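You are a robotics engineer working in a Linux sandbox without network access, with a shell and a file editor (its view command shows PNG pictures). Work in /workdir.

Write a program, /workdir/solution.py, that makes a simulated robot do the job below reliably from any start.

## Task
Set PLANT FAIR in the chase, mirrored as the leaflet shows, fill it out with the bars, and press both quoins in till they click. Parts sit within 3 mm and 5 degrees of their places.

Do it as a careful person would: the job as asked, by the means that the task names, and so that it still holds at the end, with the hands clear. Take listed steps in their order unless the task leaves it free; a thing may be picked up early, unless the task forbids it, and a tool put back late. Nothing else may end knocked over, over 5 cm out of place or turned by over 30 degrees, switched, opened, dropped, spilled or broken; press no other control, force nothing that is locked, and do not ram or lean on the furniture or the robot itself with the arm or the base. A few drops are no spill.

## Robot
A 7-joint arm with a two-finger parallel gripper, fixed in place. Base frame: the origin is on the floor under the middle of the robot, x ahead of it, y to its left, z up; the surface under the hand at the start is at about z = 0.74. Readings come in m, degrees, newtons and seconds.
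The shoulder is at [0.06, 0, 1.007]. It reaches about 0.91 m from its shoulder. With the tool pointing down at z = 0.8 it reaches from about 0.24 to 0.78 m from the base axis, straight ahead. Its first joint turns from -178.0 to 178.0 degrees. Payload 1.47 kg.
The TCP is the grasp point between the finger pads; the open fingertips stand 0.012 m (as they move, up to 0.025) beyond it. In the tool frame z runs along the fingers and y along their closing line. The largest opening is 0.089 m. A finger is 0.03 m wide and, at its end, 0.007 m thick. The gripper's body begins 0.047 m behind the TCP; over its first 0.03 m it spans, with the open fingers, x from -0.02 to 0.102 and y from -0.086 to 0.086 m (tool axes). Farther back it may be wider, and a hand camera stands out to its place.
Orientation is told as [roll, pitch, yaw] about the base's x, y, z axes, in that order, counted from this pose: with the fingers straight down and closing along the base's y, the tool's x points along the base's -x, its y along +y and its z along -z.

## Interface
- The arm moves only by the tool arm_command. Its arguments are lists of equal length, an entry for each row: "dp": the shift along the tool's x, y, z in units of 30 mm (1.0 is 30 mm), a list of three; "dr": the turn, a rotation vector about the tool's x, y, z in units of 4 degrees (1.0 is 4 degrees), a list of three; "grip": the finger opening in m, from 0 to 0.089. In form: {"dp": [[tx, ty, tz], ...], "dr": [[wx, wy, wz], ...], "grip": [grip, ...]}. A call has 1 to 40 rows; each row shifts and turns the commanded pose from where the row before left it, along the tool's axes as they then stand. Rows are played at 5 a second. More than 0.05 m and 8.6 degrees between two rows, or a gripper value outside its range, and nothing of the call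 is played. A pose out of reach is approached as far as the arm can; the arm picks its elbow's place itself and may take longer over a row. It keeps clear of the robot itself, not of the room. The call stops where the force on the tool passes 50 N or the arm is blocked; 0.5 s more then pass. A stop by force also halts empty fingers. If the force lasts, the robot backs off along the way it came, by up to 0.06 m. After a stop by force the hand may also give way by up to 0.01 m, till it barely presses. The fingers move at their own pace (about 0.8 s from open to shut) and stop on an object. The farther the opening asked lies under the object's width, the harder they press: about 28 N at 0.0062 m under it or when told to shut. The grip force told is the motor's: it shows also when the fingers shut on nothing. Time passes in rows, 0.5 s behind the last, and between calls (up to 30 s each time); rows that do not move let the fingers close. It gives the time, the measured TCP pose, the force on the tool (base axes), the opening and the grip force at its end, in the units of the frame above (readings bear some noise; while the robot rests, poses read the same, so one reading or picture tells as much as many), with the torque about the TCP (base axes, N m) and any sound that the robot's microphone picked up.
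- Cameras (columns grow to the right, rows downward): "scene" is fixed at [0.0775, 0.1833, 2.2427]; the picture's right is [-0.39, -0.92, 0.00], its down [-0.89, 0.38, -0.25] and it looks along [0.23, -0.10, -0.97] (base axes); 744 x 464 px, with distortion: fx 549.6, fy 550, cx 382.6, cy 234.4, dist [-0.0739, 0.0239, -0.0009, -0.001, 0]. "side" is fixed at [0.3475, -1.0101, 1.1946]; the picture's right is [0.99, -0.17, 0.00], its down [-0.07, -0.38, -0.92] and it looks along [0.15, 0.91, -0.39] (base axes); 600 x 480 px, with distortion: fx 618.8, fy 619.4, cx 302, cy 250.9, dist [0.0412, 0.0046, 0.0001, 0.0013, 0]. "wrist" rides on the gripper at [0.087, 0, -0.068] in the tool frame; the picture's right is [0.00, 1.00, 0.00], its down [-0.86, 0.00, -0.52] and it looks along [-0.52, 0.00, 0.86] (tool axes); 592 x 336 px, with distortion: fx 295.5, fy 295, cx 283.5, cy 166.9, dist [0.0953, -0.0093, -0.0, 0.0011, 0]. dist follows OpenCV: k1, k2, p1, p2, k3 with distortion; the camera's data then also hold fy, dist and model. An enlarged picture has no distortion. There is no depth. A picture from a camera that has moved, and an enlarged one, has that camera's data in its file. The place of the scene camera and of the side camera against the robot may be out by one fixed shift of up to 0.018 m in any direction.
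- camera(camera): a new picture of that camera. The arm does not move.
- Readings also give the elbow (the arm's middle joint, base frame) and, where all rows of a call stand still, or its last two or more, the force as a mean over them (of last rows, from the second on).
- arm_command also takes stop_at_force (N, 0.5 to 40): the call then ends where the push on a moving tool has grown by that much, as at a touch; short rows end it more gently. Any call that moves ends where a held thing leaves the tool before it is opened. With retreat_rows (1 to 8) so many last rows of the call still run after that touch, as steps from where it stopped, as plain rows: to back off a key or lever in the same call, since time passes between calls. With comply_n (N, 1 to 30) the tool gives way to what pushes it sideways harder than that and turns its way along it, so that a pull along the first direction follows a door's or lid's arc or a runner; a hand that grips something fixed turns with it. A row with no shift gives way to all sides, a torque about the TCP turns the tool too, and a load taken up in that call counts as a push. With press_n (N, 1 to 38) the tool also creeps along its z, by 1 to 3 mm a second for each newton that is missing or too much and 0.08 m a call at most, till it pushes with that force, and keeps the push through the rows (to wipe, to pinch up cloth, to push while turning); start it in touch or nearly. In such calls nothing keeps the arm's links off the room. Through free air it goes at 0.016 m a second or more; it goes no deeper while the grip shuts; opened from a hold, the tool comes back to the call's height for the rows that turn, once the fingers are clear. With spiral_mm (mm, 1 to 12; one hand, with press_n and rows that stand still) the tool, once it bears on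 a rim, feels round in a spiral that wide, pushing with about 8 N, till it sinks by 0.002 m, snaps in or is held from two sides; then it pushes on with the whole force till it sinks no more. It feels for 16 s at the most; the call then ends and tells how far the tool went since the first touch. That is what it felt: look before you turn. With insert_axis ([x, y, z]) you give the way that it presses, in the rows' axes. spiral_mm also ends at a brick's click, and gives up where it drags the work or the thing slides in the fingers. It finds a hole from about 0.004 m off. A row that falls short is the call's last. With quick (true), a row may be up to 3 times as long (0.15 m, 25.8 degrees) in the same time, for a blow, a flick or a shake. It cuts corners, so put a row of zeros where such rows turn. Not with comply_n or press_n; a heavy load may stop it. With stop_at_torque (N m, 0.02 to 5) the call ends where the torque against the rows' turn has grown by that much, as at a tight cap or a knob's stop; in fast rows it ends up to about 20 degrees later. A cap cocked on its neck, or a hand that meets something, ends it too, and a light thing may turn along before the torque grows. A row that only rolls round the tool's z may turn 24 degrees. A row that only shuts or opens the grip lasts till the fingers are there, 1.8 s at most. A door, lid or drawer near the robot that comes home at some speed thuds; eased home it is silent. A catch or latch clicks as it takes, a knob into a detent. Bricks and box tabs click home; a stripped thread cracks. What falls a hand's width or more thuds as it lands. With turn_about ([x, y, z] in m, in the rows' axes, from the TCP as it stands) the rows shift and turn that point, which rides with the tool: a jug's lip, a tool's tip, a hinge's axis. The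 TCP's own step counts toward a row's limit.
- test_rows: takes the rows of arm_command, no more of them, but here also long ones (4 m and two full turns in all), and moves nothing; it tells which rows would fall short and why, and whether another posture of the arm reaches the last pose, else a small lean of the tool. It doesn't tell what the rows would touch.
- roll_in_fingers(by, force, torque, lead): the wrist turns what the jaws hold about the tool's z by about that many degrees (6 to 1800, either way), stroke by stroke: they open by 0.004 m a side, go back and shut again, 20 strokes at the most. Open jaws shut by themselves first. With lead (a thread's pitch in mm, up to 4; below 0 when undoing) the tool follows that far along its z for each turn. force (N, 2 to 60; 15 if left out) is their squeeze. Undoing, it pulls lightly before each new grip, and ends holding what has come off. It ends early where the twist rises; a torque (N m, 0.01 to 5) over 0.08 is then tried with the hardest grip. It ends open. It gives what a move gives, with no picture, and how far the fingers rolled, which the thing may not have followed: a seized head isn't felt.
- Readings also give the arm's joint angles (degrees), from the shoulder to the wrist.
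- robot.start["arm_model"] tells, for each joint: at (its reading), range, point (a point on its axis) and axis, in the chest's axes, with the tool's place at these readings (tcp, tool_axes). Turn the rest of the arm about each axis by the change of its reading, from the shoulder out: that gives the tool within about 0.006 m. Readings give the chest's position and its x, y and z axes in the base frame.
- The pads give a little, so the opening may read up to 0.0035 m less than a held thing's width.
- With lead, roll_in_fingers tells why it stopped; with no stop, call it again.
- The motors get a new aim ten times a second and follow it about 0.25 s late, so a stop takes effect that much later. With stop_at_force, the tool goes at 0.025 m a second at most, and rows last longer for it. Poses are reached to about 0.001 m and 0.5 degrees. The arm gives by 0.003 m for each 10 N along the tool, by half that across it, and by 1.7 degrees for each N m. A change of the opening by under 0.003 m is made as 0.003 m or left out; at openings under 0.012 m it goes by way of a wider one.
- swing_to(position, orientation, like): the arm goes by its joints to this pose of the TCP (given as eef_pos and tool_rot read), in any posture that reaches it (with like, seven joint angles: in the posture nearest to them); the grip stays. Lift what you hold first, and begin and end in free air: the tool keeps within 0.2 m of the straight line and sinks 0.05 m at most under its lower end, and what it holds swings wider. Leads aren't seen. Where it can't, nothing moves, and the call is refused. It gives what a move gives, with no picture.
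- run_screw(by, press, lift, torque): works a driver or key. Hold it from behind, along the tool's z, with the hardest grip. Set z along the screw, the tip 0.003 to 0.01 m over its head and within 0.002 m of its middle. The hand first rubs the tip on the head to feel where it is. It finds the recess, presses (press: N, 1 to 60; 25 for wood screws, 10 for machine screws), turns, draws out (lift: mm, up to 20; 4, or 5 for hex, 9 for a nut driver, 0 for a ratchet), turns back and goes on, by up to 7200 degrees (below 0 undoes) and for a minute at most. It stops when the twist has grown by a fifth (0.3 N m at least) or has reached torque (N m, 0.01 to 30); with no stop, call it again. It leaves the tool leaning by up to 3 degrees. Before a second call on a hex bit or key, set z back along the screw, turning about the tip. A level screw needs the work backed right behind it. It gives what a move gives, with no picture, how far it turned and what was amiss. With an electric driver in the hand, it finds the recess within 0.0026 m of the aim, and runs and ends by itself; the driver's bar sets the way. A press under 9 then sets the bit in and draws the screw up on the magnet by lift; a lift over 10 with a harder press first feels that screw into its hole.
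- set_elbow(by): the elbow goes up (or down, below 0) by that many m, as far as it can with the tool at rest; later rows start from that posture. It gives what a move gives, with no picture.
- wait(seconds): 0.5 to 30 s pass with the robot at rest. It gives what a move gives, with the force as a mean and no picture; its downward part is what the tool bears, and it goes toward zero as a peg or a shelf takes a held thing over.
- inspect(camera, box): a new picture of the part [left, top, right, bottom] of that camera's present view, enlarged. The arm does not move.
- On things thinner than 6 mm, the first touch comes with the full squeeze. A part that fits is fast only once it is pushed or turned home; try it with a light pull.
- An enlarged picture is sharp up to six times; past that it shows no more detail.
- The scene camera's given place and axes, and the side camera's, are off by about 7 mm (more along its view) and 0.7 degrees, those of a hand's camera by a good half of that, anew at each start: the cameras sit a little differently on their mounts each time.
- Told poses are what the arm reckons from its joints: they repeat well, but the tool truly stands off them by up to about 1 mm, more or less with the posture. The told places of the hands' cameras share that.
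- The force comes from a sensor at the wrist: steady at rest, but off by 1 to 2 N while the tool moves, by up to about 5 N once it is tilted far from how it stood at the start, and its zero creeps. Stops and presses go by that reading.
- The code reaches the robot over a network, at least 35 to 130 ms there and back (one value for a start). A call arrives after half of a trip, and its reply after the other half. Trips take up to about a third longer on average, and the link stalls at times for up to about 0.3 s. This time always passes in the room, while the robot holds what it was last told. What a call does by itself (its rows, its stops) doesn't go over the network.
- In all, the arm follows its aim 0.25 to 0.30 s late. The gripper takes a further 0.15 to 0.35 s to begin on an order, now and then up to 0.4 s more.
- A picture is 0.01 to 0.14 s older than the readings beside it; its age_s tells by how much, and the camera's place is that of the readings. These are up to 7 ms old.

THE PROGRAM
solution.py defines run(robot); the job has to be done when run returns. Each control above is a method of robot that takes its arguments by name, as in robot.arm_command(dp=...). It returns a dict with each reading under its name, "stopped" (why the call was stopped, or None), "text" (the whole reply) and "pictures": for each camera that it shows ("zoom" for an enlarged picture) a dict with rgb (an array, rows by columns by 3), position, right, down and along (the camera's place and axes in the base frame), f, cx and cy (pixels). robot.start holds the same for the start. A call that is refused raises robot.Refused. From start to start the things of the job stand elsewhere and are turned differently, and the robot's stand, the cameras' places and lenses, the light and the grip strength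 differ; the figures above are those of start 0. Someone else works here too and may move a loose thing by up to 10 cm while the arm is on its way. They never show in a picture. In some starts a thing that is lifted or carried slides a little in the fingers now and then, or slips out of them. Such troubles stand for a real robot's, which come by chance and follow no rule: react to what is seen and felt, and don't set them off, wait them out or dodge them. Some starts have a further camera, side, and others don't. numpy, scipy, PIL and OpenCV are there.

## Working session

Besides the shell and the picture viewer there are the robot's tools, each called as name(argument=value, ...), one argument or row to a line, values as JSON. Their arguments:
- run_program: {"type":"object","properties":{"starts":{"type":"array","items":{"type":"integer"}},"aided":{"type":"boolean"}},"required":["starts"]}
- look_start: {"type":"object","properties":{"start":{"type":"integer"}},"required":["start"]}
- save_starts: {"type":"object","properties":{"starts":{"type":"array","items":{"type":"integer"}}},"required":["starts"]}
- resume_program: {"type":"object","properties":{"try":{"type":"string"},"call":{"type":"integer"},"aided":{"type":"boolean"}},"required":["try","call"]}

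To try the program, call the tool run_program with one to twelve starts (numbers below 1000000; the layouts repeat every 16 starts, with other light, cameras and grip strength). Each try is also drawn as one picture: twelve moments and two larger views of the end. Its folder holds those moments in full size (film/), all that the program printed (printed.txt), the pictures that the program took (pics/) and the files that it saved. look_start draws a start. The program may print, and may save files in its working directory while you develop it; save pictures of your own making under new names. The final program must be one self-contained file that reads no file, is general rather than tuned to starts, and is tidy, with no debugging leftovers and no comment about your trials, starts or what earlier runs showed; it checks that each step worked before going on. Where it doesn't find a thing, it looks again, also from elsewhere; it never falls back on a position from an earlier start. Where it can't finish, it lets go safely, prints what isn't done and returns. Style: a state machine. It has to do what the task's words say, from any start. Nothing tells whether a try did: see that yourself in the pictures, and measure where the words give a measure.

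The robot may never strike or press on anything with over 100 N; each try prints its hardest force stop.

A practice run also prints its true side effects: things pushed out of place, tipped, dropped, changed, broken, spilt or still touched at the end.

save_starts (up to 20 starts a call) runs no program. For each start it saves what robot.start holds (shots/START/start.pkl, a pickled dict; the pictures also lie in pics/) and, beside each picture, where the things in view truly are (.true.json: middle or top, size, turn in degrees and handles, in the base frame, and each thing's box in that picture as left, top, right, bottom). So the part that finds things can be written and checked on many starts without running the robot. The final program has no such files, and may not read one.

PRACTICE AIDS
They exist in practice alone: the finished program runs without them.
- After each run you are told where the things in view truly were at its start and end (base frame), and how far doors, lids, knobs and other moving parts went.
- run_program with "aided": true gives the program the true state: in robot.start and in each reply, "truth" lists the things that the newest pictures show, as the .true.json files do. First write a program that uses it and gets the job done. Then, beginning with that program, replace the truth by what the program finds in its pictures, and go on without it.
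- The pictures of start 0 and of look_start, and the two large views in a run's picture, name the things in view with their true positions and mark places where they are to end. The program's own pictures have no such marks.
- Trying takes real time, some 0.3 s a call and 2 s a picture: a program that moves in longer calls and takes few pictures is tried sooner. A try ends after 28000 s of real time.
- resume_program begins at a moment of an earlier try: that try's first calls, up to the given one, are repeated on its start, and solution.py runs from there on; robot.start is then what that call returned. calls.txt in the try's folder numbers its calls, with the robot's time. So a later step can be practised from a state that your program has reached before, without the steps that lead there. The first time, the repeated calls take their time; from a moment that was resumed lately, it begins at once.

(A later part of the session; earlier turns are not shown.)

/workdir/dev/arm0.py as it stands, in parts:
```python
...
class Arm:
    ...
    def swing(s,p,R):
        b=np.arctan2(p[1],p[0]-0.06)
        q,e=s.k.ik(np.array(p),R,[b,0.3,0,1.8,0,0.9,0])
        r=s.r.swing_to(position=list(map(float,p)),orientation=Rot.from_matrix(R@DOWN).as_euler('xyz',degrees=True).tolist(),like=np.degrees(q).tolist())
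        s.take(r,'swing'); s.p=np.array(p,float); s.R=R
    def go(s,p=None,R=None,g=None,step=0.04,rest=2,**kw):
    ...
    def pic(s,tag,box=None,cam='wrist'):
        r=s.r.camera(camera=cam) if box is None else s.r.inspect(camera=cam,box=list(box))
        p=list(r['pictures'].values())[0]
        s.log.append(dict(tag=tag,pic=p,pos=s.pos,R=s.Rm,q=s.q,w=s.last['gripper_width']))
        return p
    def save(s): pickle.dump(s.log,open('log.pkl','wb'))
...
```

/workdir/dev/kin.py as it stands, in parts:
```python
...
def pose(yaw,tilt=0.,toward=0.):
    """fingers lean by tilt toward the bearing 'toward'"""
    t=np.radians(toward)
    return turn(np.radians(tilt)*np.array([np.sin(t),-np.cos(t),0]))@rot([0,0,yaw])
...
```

run_program(
  starts=[1],
)

```text
start 1: the program ran to its end; ended at 123 s after 98 calls; force stops 0; side effects: none; picture: runs/004_start1/film.png
truly, at the start (base frame, m): long metal bar middle [0.382, -0.039, 0.749], turned 67.0 degrees; short metal bar middle [0.552, -0.53, 0.749], turned 84.0 degrees; red reglet middle [0.501, -0.178, 0.749], turned -12.0 degrees; short wooden bar middle [0.701, -0.213, 0.749], turned -128.0 degrees; long wooden bar middle [0.742, -0.353, 0.749], turned -92.0 degrees; wood type t block middle [0.347, 0.147, 0.752], turned 77.0 degrees; wood type n block middle [0.441, 0.303, 0.752], turned -77.0 degrees; wood type a block middle [0.74, 0.046, 0.752], turned 39.0 degrees; wood type l block middle [0.531, 0.34, 0.752], turned -109.0 degrees; wood type p block middle [0.435, 0.411, 0.752], turned -8.0 degrees; flower ornament middle [0.783, 0.363, 0.752], turned -158.0 degrees; wood type r block middle [0.376, 0.332, 0.752], turned -150.0 degrees; wood type i block middle [0.52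, 0.204, 0.752], turned -80.0 degrees; wood type a block middle [0.568, 0.503, 0.752], turned -136.0 degrees; wood type f block middle [0.597, 0.22, 0.752], turned 134.0 degrees; flower ornament middle [0.438, 0.121, 0.752], turned -67.0 degrees
truly, at the end (base frame, m): long metal bar middle [0.382, -0.039, 0.749], turned 67.0 degrees; short metal bar middle [0.552, -0.53, 0.749], turned 84.0 degrees; red reglet middle [0.501, -0.178, 0.749], turned -12.0 degrees; short wooden bar middle [0.701, -0.213, 0.749], turned -128.0 degrees; long wooden bar middle [0.742, -0.353, 0.749], turned -92.0 degrees; wood type t block middle [0.347, 0.147, 0.752], turned 77.0 degrees; wood type n block middle [0.441, 0.303, 0.752], turned -77.0 degrees; wood type a block middle [0.74, 0.046, 0.752], turned 39.0 degrees; wood type l block middle [0.531, 0.34, 0.752], turned -109.0 degrees; wood type p block middle [0.435, 0.411, 0.752], turned -8.0 degrees; flower ornament middle [0.783, 0.363, 0.752], turned -158.0 degrees; wood type r block middle [0.376, 0.332, 0.752], turned -150.0 degrees; wood type i block middle [0.52, 0.204, 0.752], turned -80.0 degrees; wood type a block middle [0.568, 0.503, 0.752], turned -136.0 degrees; wood type f block middle [0.597, 0.22, 0.752], turned 134.0 degrees; flower ornament middle [0.438, 0.121, 0.752], turned -67.0 degrees
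o [ 0.45  -0.3    0.775] 108.8 [0.4496, -0.2996, 0.7752] [-0.1, -0.1, -179.9] F [0.1, 0.5, 0.1] M [-0.07, 0.01, 0.0] w 0.0122 0.1 q [-36.8, 21.8, -0.8, 123.6, 0.5, 34.8, -38.0] None [('mean force', [0.28, 0.43, -0.07])]
go [ 0.45  -0.3    0.745] 111.8 [0.45, -0.3001, 0.7654] [-0.1, -0.1, -179.9] F [-0.3, 0.4, 0.4] M [-0.04, -0.03, 0.01] w 0.0122 0.1 q [-36.8, 23.2, -0.8, 123.5, 0.6, 33.4, -38.1] stopped in row 12: the force on the tool changed by as much as was asked; the commanded pose now lies on the row's line, as far along as the tool got [('stopped in row 12', "the force on the tool changed by as much as was asked; the commanded pose now lies on the row's line, as far along as the tool got")]
go [ 0.45   -0.3001  0.7654] 113.2 [0.4501, -0.3002, 0.7654] [-0.1, -0.1, -179.9] F [-0.2, 0.2, 0.1] M [-0.03, -0.03, 0.01] w 0.0122 0.2 q [-36.8, 23.2, -0.8, 123.5, 0.6, 33.4, -38.1] None [('mean force', [-0.26, 0.3, 0.21])]
go [ 0.45 -0.3   0.8 ] 114.3 [0.4495, -0.3001, 0.8003] [0.0, 0.0, -179.9] F [0.0, 0.2, 0.2] M [-0.02, 0.0, 0.0] w 0.0122 0.0 q [-36.6, 18.6, -1.0, 123.2, 0.5, 38.3, -38.1] None [('mean force', [-0.02, 0.36, 0.35])]
go [ 0.45 -0.3   0.8 ] 116.5 [0.4495, -0.3001, 0.8002] [0.0, 0.0, -179.9] F [0.0, 0.1, 0.2] M [-0.02, -0.01, 0.0] w 0.0 22.8 q [-36.6, 18.6, -1.0, 123.2, 0.5, 38.3, -38.1] None [('mean force', [0.0, 0.12, 0.13])]
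go [ 0.45  -0.3    0.775] 117.8 [0.4501, -0.2995, 0.7743] [-0.1, -0.1, -179.9] F [0.1, 0.1, 0.3] M [-0.02, 0.0, 0.0] w 0.0 22.4 q [-36.5, 21.9, -1.0, 123.5, 0.7, 34.7, -38.1] None [('mean force', [0.21, 0.07, -0.04])]
go [ 0.45  -0.3    0.745] 120.7 [0.4493, -0.2998, 0.7644] [-0.1, 0.0, -179.9] F [-0.5, 0.6, 1.3] M [-0.04, -0.02, 0.01] w 0.0 22.5 q [-36.6, 23.2, -1.0, 123.7, 0.7, 33.2, -38.2] stopped in row 12: the force on the tool changed by as much as was asked; the commanded pose now lies on the row's line, as far along as the tool got [('stopped in row 12', "the force on the tool changed by as much as was asked; the commanded pose now lies on the row's line, as far along as the tool got")]
go [ 0.4493 -0.2998  0.7644] 122.1 [0.4493, -0.2998, 0.7644] [-0.1, 0.0, -179.9] F [-0.6, 0.5, 1.2] M [-0.02, -0.03, 0.0] w 0.0 22.6 q [-36.6, 23.2, -1.0, 123.7, 0.7, 33.2, -38.2] None [('mean force', [-0.52, 0.61, 1.3])]
go [ 0.45 -0.3   0.8 ] 123.3 [0.4508, -0.3001, 0.7999] [0.0, 0.0, -179.9] F [0.5, 0.6, 0.1] M [-0.09, 0.07, 0.0] w 0.0 22.5 q [-36.4, 18.8, -1.1, 122.9, 0.6, 38.4, -38.0] None [('mean force', [0.23, 0.71, 0.34])]
```

```bash
cd /workdir; ls runs/004_start1; cut -c1-175 runs/004_start1/printed.txt | awk 'NR<=18 || /0.745\]/'; python3 -c "
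import pickle,cv2,numpy as np
L=pickle.load(open('runs/004_start1/log.pkl','rb'))
print([(i,l['tag']) for i,l in enumerate(L)])
im=lambda i:L[i]['pic']['rgb'][:,:,::-1]
def grid(ids,n,s=1):
    I=[cv2.resize(im(i),(int(im(ids[0]).shape[1]*s),int(im(ids[0]).shape[0]*s)),interpolation=cv2.INTER_AREA if s<1 else cv2.INTER_CUBIC) for i in ids]
    while len(I)%n: I.append(I[0]*0)
    return np.vstack([np.hstack(I[k:k+n]) for k in range(0,len(I),n)])
cv2.imwrite('v/a.png',grid([2,4],2))
cv2.imwrite('v/b.png',grid([i for i,l in enumerate(L) if 'quoin' in l['tag']],3,0.85))
cv2.imwrite('v/c.png',grid([5,6,11,12,17,18],2))
"
```

```text
calls.txt
film
film.png
log.pkl
pics
printed.txt
solution.py
swing 3.5 [0.45, -0.0001, 0.9995] [0.1, 0.1, -180.0] F [0.0, 0.0, 0.3] M [-0.01, 0.0, 0.0] w 0.0889 0.2 q [0.3, -16.5, -0.3, 128.6, -0.1, 67.9, 0.1] None []
go [0.45 0.   1.  ] 4.9 [0.4501, -0.0, 0.9998] [0.1, 0.1, -179.9] F [0.2, 0.1, 0.3] M [-0.01, 0.02, 0.0] w 0.0889 0.1 q [0.4, -16.6, -0.3, 128.5, -0.2, 67.9, 0.0] None [('mean
go [ 0.6524 -0.035   0.9096] 7.5 [0.6521, -0.0346, 0.9092] [0.1, 0.1, -179.9] F [0.3, 0.6, 0.1] M [-0.09, 0.04, 0.0] w 0.0889 0.1 q [-1.8, 26.4, -1.9, 91.2, 0.9, 62.3, -4.0] N
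go [ 0.605  -0.0824  0.9096] 11.4 [0.6048, -0.0821, 0.9099] [0.1, 0.0, 90.0] F [0.1, 0.2, -0.2] M [-0.03, 0.01, 0.0] w 0.0889 0.1 q [6.2, 19.1, -16.6, 102.9, 6.3, 59.0, 77.2] 
go [0.55 0.   0.95] 15.1 [0.5505, 0.0004, 0.9504] [0.0, -0.2, 180.0] F [0.4, 0.2, 0.3] M [-0.03, 0.05, -0.01] w 0.0889 0.2 q [5.5, 5.0, -5.6, 113.7, 0.5, 61.5, -0.3] None [('m
go [0.605  0.0124 0.9096] 18.7 [0.6054, 0.0126, 0.9096] [-0.1, -0.1, -90.1] F [0.3, 0.5, -0.1] M [-0.08, 0.03, 0.0] w 0.0889 0.1 q [-0.9, 17.4, 2.5, 104.3, -1.0, 58.4, -87.9] 
go [0.55 0.   0.95] 22.4 [0.5506, 0.0001, 0.9505] [0.0, 0.1, -180.0] F [0.2, 0.6, 0.1] M [-0.09, 0.02, 0.0] w 0.0889 0.0 q [4.9, 4.8, -5.0, 114.0, 0.4, 61.1, -0.3] None [('mea
go [ 0.6385 -0.0685  0.9096] 24.8 [0.6389, -0.0682, 0.9097] [0.1, -0.1, 135.1] F [0.0, 0.2, 0.2] M [-0.04, 0.0, -0.01] w 0.0889 0.1 q [2.5, 24.9, -11.1, 94.0, 5.3, 61.8, 34.8]
go [ 0.59   -0.2662  0.8446] 27.4 [0.5896, -0.2655, 0.8454] [-0.1, -0.1, 90.1] F [0.0, 0.5, 0.1] M [-0.08, -0.01, 0.0] w 0.0889 0.0 q [-8.8, 32.4, -21.6, 95.5, 14.1, 54.7, 54.
go [ 0.5997 -0.2606  0.8446] 30.3 [0.6, -0.2604, 0.8452] [0.1, -0.1, 150.1] F [0.2, 0.6, 0.3] M [-0.09, 0.03, 0.0] w 0.0889 0.0 q [-17.1, 32.5, -10.5, 93.3, 6.8, 54.9, -0.1] N
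go [ 0.5997 -0.2494  0.8446] 33.1 [0.5996, -0.249, 0.8449] [0.1, -0.1, -150.0] F [0.2, 0.6, 0.3] M [-0.1, 0.03, 0.0] w 0.0889 0.2 q [-25.0, 31.0, 0.4, 95.2, -0.4, 53.8, -54.5]
go [ 0.59   -0.2438  0.8446] 36.0 [0.5902, -0.2436, 0.845] [0.2, -0.1, -90.0] F [0.1, 0.2, 0.1] M [-0.04, 0.01, 0.0] w 0.0889 0.0 q [-34.1, 29.4, 11.1, 98.4, -6.8, 52.7, -110.
go [ 0.55 -0.2   0.95] 39.4 [0.5501, -0.1994, 0.9511] [0.0, 0.0, -179.8] F [0.0, 0.6, 0.3] M [-0.08, 0.0, -0.01] w 0.0889 0.0 q [-22.1, 12.0, -0.1, 104.8, 0.0, 63.2, -22.3] No
go [ 0.7    -0.3362  0.8446] 43.5 [0.6974, -0.3357, 0.8449] [-0.4, 0.1, 89.9] F [0.2, 0.3, 0.5] M [-0.05, 0.03, 0.0] w 0.0889 0.1 q [-26.6, 75.6, -8.4, 17.1, 8.2, 87.0, 61.0] 
go [ 0.7097 -0.3306  0.8446] 44.3 [0.6975, -0.3357, 0.8452] [-0.5, 0.1, 89.9] F [0.2, 0.4, 0.4] M [-0.06, 0.02, 0.0] w 0.0889 0.0 q [-26.6, 75.5, -8.4, 17.2, 8.2, 87.0, 61.0] 
go [ 0.7097 -0.3194  0.8446] 46.5 [0.7014, -0.3266, 0.8452] [-0.2, 0.2, 146.2] F [0.2, 0.2, -0.1] M [-0.04, 0.03, 0.0] w 0.0889 0.0 q [-27.1, 72.7, 0.0, 22.2, 0.2, 84.9, 6.7] 
go [ 0.7    -0.3138  0.8446] 50.9 [0.7, -0.3134, 0.845] [-0.2, 0.2, -89.9] F [0.4, 0.5, 0.1] M [-0.08, 0.04, 0.0] w 0.0889 0.0 q [-31.0, 65.0, 14.5, 37.3, -13.3, 79.0, -112.3]
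go [ 0.55 -0.2   0.95] 54.4 [0.5499, -0.2005, 0.9509] [-0.1, -0.1, -180.0] F [0.4, 0.8, -0.1] M [-0.11, 0.05, 0.0] w 0.0889 0.0 q [-26.2, 12.2, 4.3, 104.5, -1.0, 63.5, -21.6] 
go [ 0.45  -0.3    0.745] 65.5 [0.4497, -0.3, 0.7523] [0.0, -0.1, -179.9] F [0.0, 0.9, 0.8] M [-0.13, 0.02, -0.01] w 0.0889 0.2 q [-37.6, 24.9, 0.0, 123.5, -0.1, 31.7, -37.6] 
go [ 0.45  -0.3    0.745] 75.7 [0.4504, -0.3003, 0.7612] [-0.1, -0.1, -179.9] F [0.2, 0.5, 0.4] M [-0.06, 0.04, 0.0] w 0.06 0.2 q [-37.4, 23.8, -0.2, 123.4, 0.1, 32.9, -37.8] 
go [ 0.45  -0.3    0.745] 84.9 [0.4498, -0.2995, 0.7637] [-0.1, -0.1, -179.9] F [-0.3, 0.7, 0.4] M [-0.09, -0.03, 0.01] w 0.0448 0.1 q [-37.2, 23.3, -0.3, 123.6, 0.2, 33.2, -3
go [ 0.45  -0.3    0.745] 93.9 [0.4495, -0.3001, 0.765] [-0.1, -0.1, -179.9] F [0.1, 0.7, 0.2] M [-0.13, -0.01, 0.01] w 0.03 0.1 q [-37.1, 23.1, -0.5, 123.6, 0.4, 33.4, -38.0]
go [ 0.45  -0.3    0.745] 103.0 [0.4501, -0.2999, 0.7651] [-0.1, -0.1, -179.9] F [0.0, 0.8, 0.8] M [-0.09, 0.01, 0.01] w 0.0201 0.0 q [-36.9, 23.2, -0.7, 123.5, 0.5, 33.5, -38
go [ 0.45  -0.3    0.745] 111.8 [0.45, -0.3001, 0.7654] [-0.1, -0.1, -179.9] F [-0.3, 0.4, 0.4] M [-0.04, -0.03, 0.01] w 0.0122 0.1 q [-36.8, 23.2, -0.8, 123.5, 0.6, 33.4, -38
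go [ 0.45  -0.3    0.745] 120.7 [0.4493, -0.2998, 0.7644] [-0.1, 0.0, -179.9] F [-0.5, 0.6, 1.3] M [-0.04, -0.02, 0.01] w 0.0 22.5 q [-36.6, 23.2, -1.0, 123.7, 0.7, 33.2, -38.
[(0, 'scene'), (1, 'leaf'), (2, 'leaf'), (3, 'leaf'), (4, 'leaf'), (5, 'chase180'), (6, 'chase180'), (7, 'chase180'), (8, 'chase180'), (9, 'chase180'), (10, 'chase180'), (11, 'chase90'), (12, 'chase90'), (13, 'chase90'), (14, 'chase90'), (15, 'chase90'), (16, 'chase90'), (17, 'chase270'), (18, 'chase270'), (19, 'chase270'), (20, 'chase270'), (21, 'chase270'), (22, 'chase270'), (23, 'chase135'), (24, 'chase135'), (25, 'chase135'), (26, 'chase135'), (27, 'chase135'), (28, 'chase135'), (29, 'quoin90'), (30, 'quoin150'), (31, 'quoin210'), (32, 'quoin270'), (33, 'quoin90'), (34, 'quoin150'), (35, 'quoin210'), (36, 'quoin270'), (37, 'finger'), (38, 'finger'), (39, 'finger'), (40, 'finger'), (41, 'finger'), (42, 'finger'), (43, 'finger')]
```

View /workdir/v/a.png

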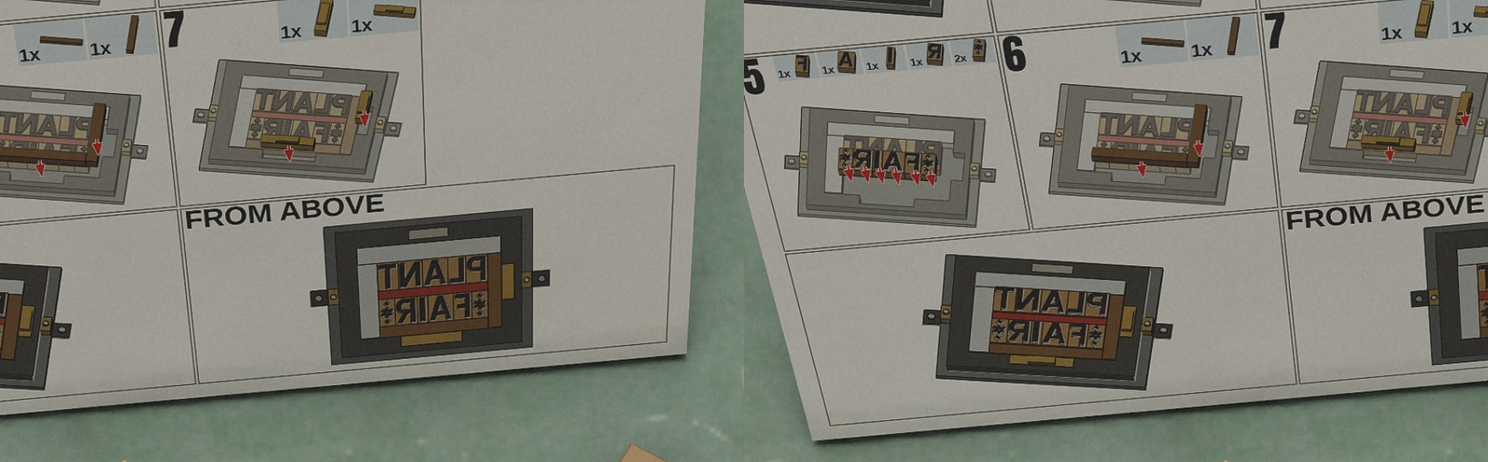

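View /workdir/v/b.png

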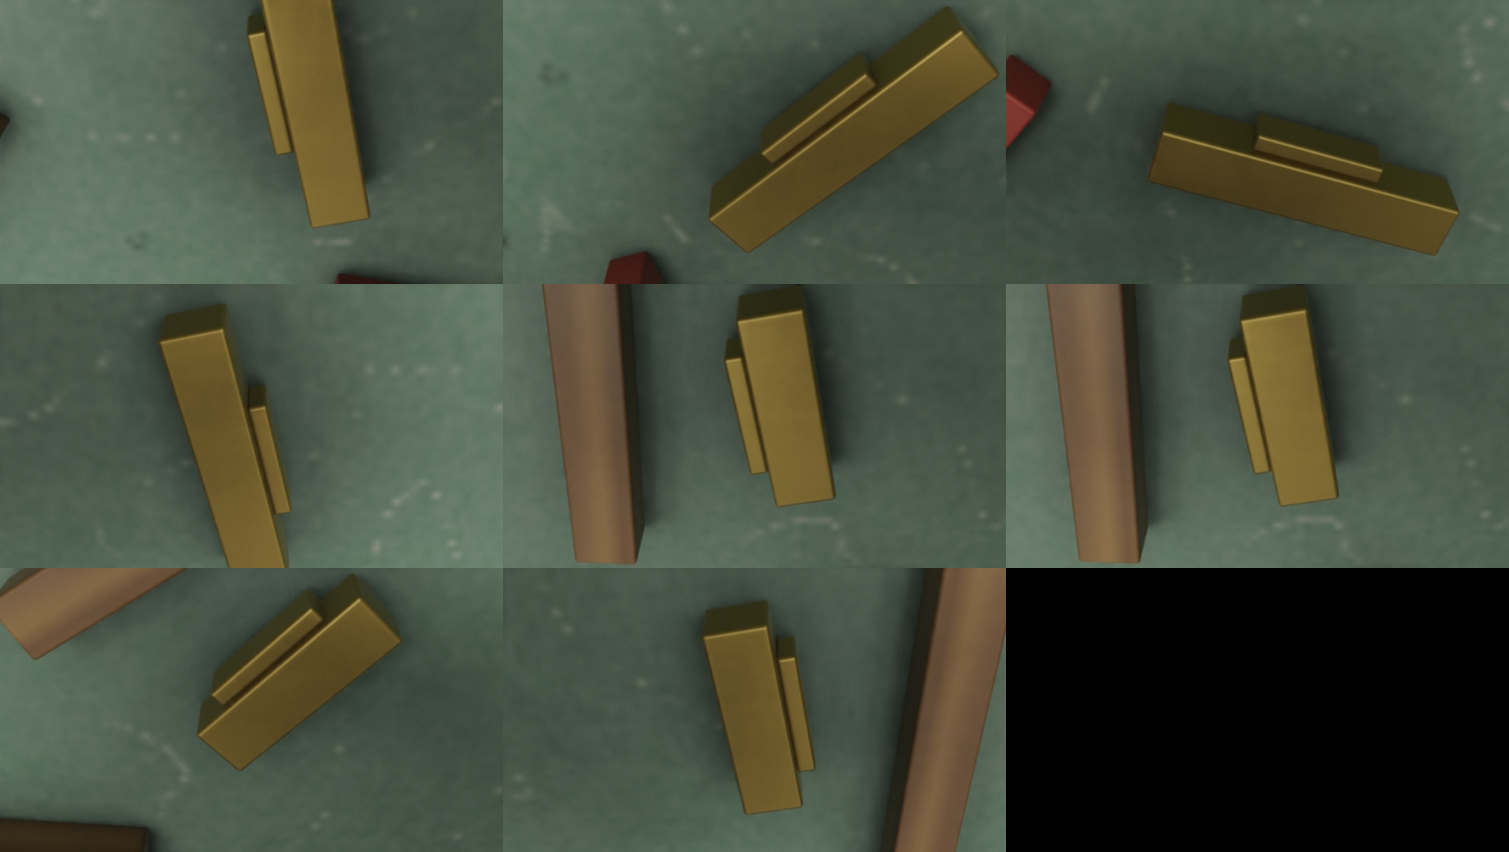

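View /workdir/v/c.png

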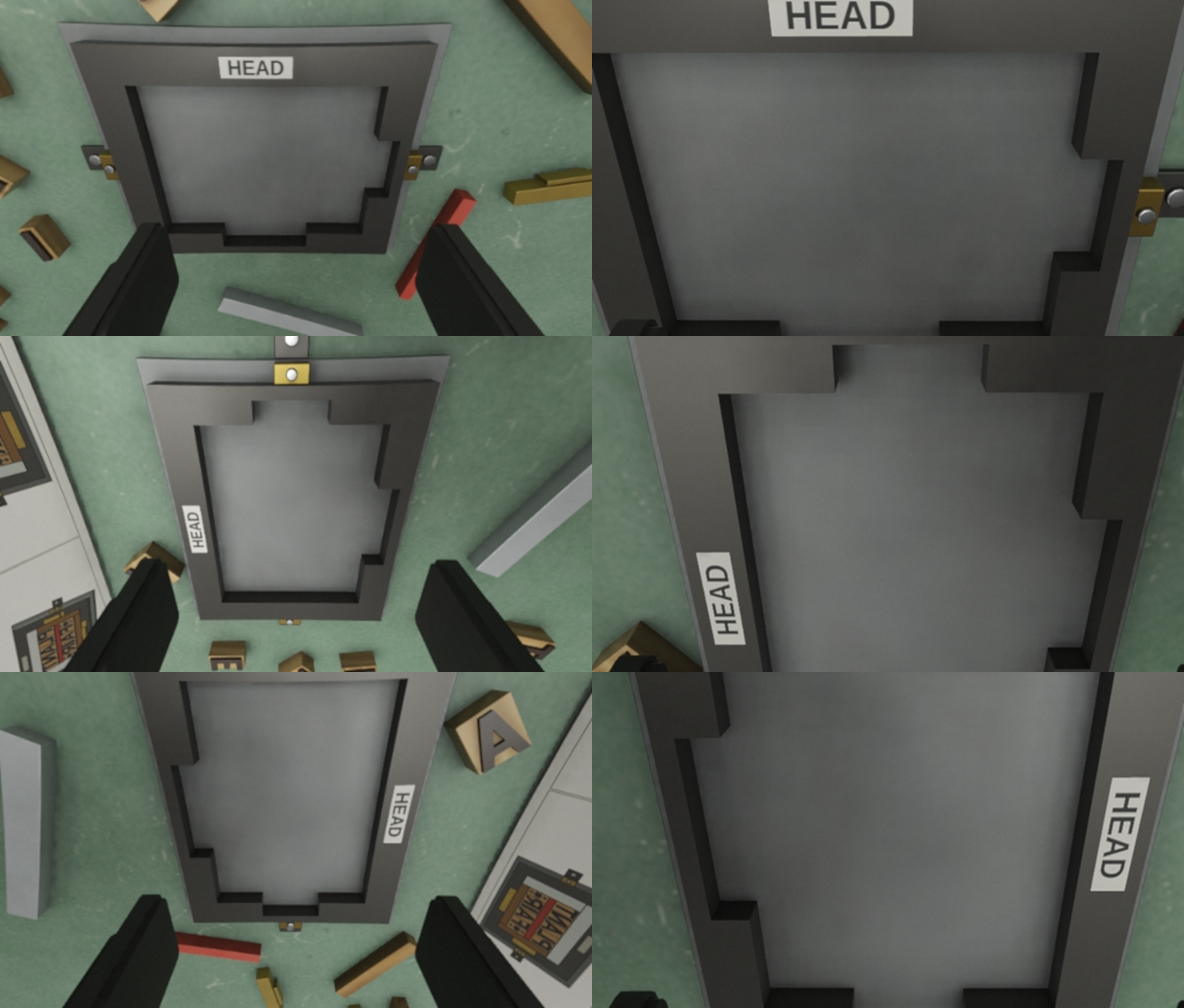

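```bash
cd /workdir; cat dev/kin.py dev/arm0.py > solution.py; cat >> solution.py <<'EOF'
def run(robot):
    a=Arm(robot)
    a.swing([0.45,0.0,1.0],pose(180))
    a.swing([0.66,-0.08,0.95],pose(10,20,0))
    a.go(rest=3)
    a.pic('leaf')
    for x in range(100,500,80):
        for y in range(60,260,50):
            a.pic('leaf',[x,y,x+99,y+56])
    a.save()
EOF
```

```text
(no output)
```

run_program(
  starts=[1],
)

```text
start 1: the program ran to its end; ended at 10 s after 24 calls; force stops 0; side effects: none; picture: runs/005_start1/film.png
truly, at the start (base frame, m): long metal bar middle [0.382, -0.039, 0.749], turned 67.0 degrees; short metal bar middle [0.552, -0.53, 0.749], turned 84.0 degrees; red reglet middle [0.501, -0.178, 0.749], turned -12.0 degrees; short wooden bar middle [0.701, -0.213, 0.749], turned -128.0 degrees; long wooden bar middle [0.742, -0.353, 0.749], turned -92.0 degrees; wood type t block middle [0.347, 0.147, 0.752], turned 77.0 degrees; wood type n block middle [0.441, 0.303, 0.752], turned -77.0 degrees; wood type a block middle [0.74, 0.046, 0.752], turned 39.0 degrees; wood type l block middle [0.531, 0.34, 0.752], turned -109.0 degrees; wood type p block middle [0.435, 0.411, 0.752], turned -8.0 degrees; flower ornament middle [0.783, 0.363, 0.752], turned -158.0 degrees; wood type r block middle [0.376, 0.332, 0.752], turned -150.0 degrees; wood type i block middle [0.52, 0.204, 0.752], turned -80.0 degrees; wood type a block middle [0.568, 0.503, 0.752], turned -136.0 degrees; wood type f block middle [0.597, 0.22, 0.752], turned 134.0 degrees; flower ornament middle [0.438, 0.121, 0.752], turned -67.0 degrees
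truly, at the end (base frame, m): long metal bar middle [0.382, -0.039, 0.749], turned 67.0 degrees; short metal bar middle [0.552, -0.53, 0.749], turned 84.0 degrees; red reglet middle [0.501, -0.178, 0.749], turned -12.0 degrees; short wooden bar middle [0.701, -0.213, 0.749], turned -128.0 degrees; long wooden bar middle [0.742, -0.353, 0.749], turned -92.0 degrees; wood type t block middle [0.347, 0.147, 0.752], turned 77.0 degrees; wood type n block middle [0.441, 0.303, 0.752], turned -77.0 degrees; wood type a block middle [0.74, 0.046, 0.752], turned 39.0 degrees; wood type l block middle [0.531, 0.34, 0.752], turned -109.0 degrees; wood type p block middle [0.435, 0.411, 0.752], turned -8.0 degrees; flower ornament middle [0.783, 0.363, 0.752], turned -158.0 degrees; wood type r block middle [0.376, 0.332, 0.752], turned -150.0 degrees; wood type i block middle [0.52, 0.204, 0.752], turned -80.0 degrees; wood type a block middle [0.568, 0.503, 0.752], turned -136.0 degrees; wood type f block middle [0.597, 0.22, 0.752], turned 134.0 degrees; flower ornament middle [0.438, 0.121, 0.752], turned -67.0 degrees
swing 3.5 [0.4502, 0.0001, 0.9992] [0.0, -0.2, 179.9] F [0.3, 0.1, 0.3] M [-0.02, 0.03, 0.0] w 0.0889 0.2 q [0.5, -16.2, -0.4, 128.3, -0.1, 68.2, 0.2] None []
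swing 7.3 [0.6598, -0.0796, 0.9496] [-3.7, -19.6, 10.7] F [-0.3, 0.9, 0.3] M [-0.13, -0.02, -0.04] w 0.0889 0.1 q [-4.6, 13.9, -3.8, 109.3, 6.1, 37.1, 157.5] None []
go [ 0.66 -0.08  0.95] 8.7 [0.6602, -0.0796, 0.9504] [-3.7, -19.7, 10.8] F [-0.2, 0.6, 0.1] M [-0.09, -0.03, -0.03] w 0.0889 0.0 q [-4.6, 13.9, -3.8, 109.2, 6.0, 37.2, 157.5] None [('mean force', [-0.14, 0.62, 0.09])]
```

```bash
cd /workdir; cat > dev/util.py <<'EOF'
import pickle,cv2,numpy as np
def grid(I,n,s=1,name='v/a.png',rgb=True,labels=None):
    h,w=I[0].shape[:2]; h=int(h*s); w=int(w*s)
    I=[cv2.resize(np.ascontiguousarray(i if i.ndim==3 else np.dstack([i]*3)),(w,h),interpolation=cv2.INTER_AREA if s<1 else cv2.INTER_CUBIC) for i in I]
    if labels:
        for i,l in zip(I,labels): cv2.putText(i,str(l),(3,13),0,0.45,(255,255,0),1)
    while len(I)%n: I.append(I[0]*0)
    G=np.vstack([np.hstack(I[k:k+n]) for k in range(0,len(I),n)])
    cv2.imwrite('/workdir/'+name,G[:,:,::-1] if rgb else G)
EOF
python3 -c "
import sys; sys.path.insert(0,'dev')
from util import *
L=pickle.load(open('runs/005_start1/log.pkl','rb'))
grid([l['pic']['rgb'][::-1,::-1] for l in L],5,0.35,labels=list(range(21)))
"
```

```text
(no output)
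```

View /workdir/v/a.png

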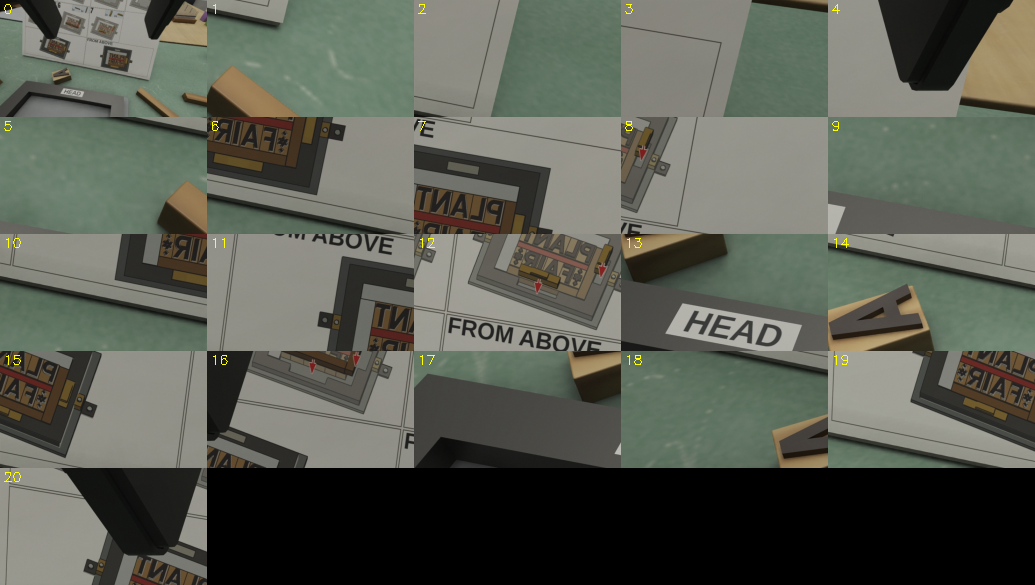

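```bash
cd /workdir; python3 -c "
import sys; sys.path.insert(0,'dev')
from util import *
L=pickle.load(open('runs/005_start1/log.pkl','rb'))
grid([np.clip(L[i]['pic']['rgb'][::-1,::-1]*1.6,0,255).astype('uint8') for i in (6,12,15,19)],2,1.3)
"
```

```text
(no output)
```

View /workdir/v/a.png

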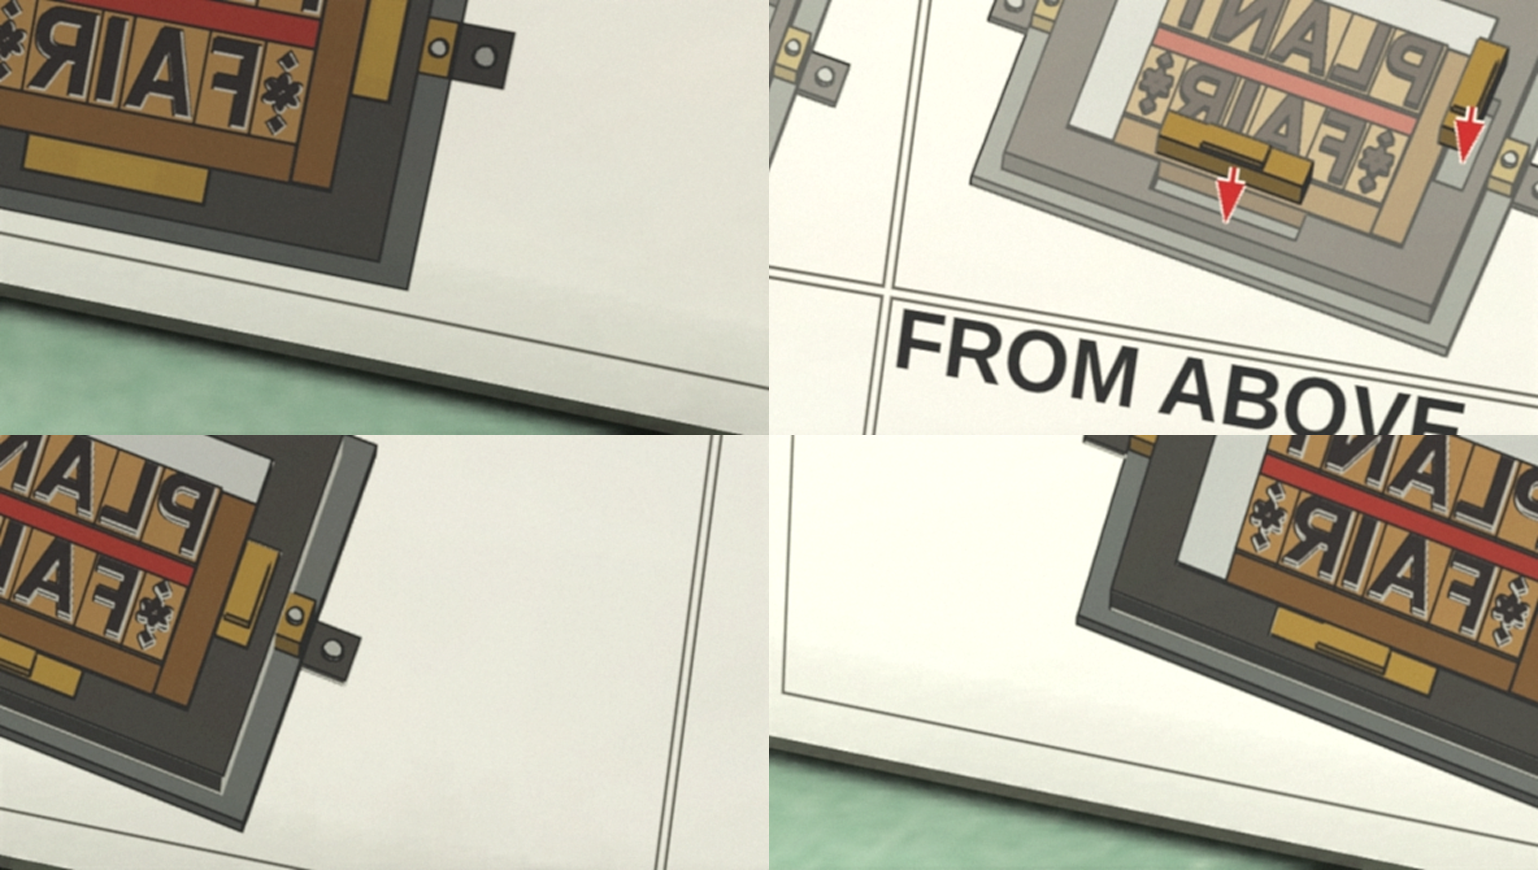

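```bash
cd /workdir; cat >> dev/util.py <<'EOF'
def project(pic,P):
    A=np.array([pic['right'],pic['down'],pic['along']])
    c=(np.asarray(P)-pic['position'])@A.T
    x=c[...,0]/c[...,2]; y=c[...,1]/c[...,2]
    if 'dist' in pic:
        k1,k2,p1,p2,k3=pic['dist']; r2=x*x+y*y; s=1+k1*r2+k2*r2**2+k3*r2**3
        x,y=x*s+2*p1*x*y+p2*(r2+2*x*x),y*s+p1*(r2+2*y*y)+2*p2*x*y
    return np.stack([pic['f']*x+pic['cx'],pic.get('fy',pic['f'])*y+pic['cy']],-1)
def rect(pic,c,z,half,res):
    """top view: up=+x, left=+y"""
    hx,hy=half
    X,Y=np.meshgrid(c[0]-np.arange(-hx,hx,res),c[1]-np.arange(-hy,hy,res),indexing='ij')
    uv=project(pic,np.stack([X,Y,X*0+z],-1)).astype('float32')
    return cv2.remap(pic['rgb'],uv[...,0],uv[...,1],cv2.INTER_LINEAR)
EOF
python3 -c "
import sys; sys.path.insert(0,'dev')
from util import *
L=pickle.load(open('runs/004_start1/log.pkl','rb'))
I=[]
for i in (5,11,17,23):
    im=rect(L[i]['pic'],(0.61,-0.035),0.76,(0.12,0.16),0.0005)
    im=np.clip(im*1.4,0,255).astype('uint8')
    im[::20,::20]=255; im[::100,:]=im[::100,:]//2; im[:,::100]=im[:,::100]//2
    I.append(im)
grid(I,2)
grid([L[i]['pic']['rgb'] for i in range(37,44)],3,0.7,name='v/b.png')
"
```

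```text
(no output)
```

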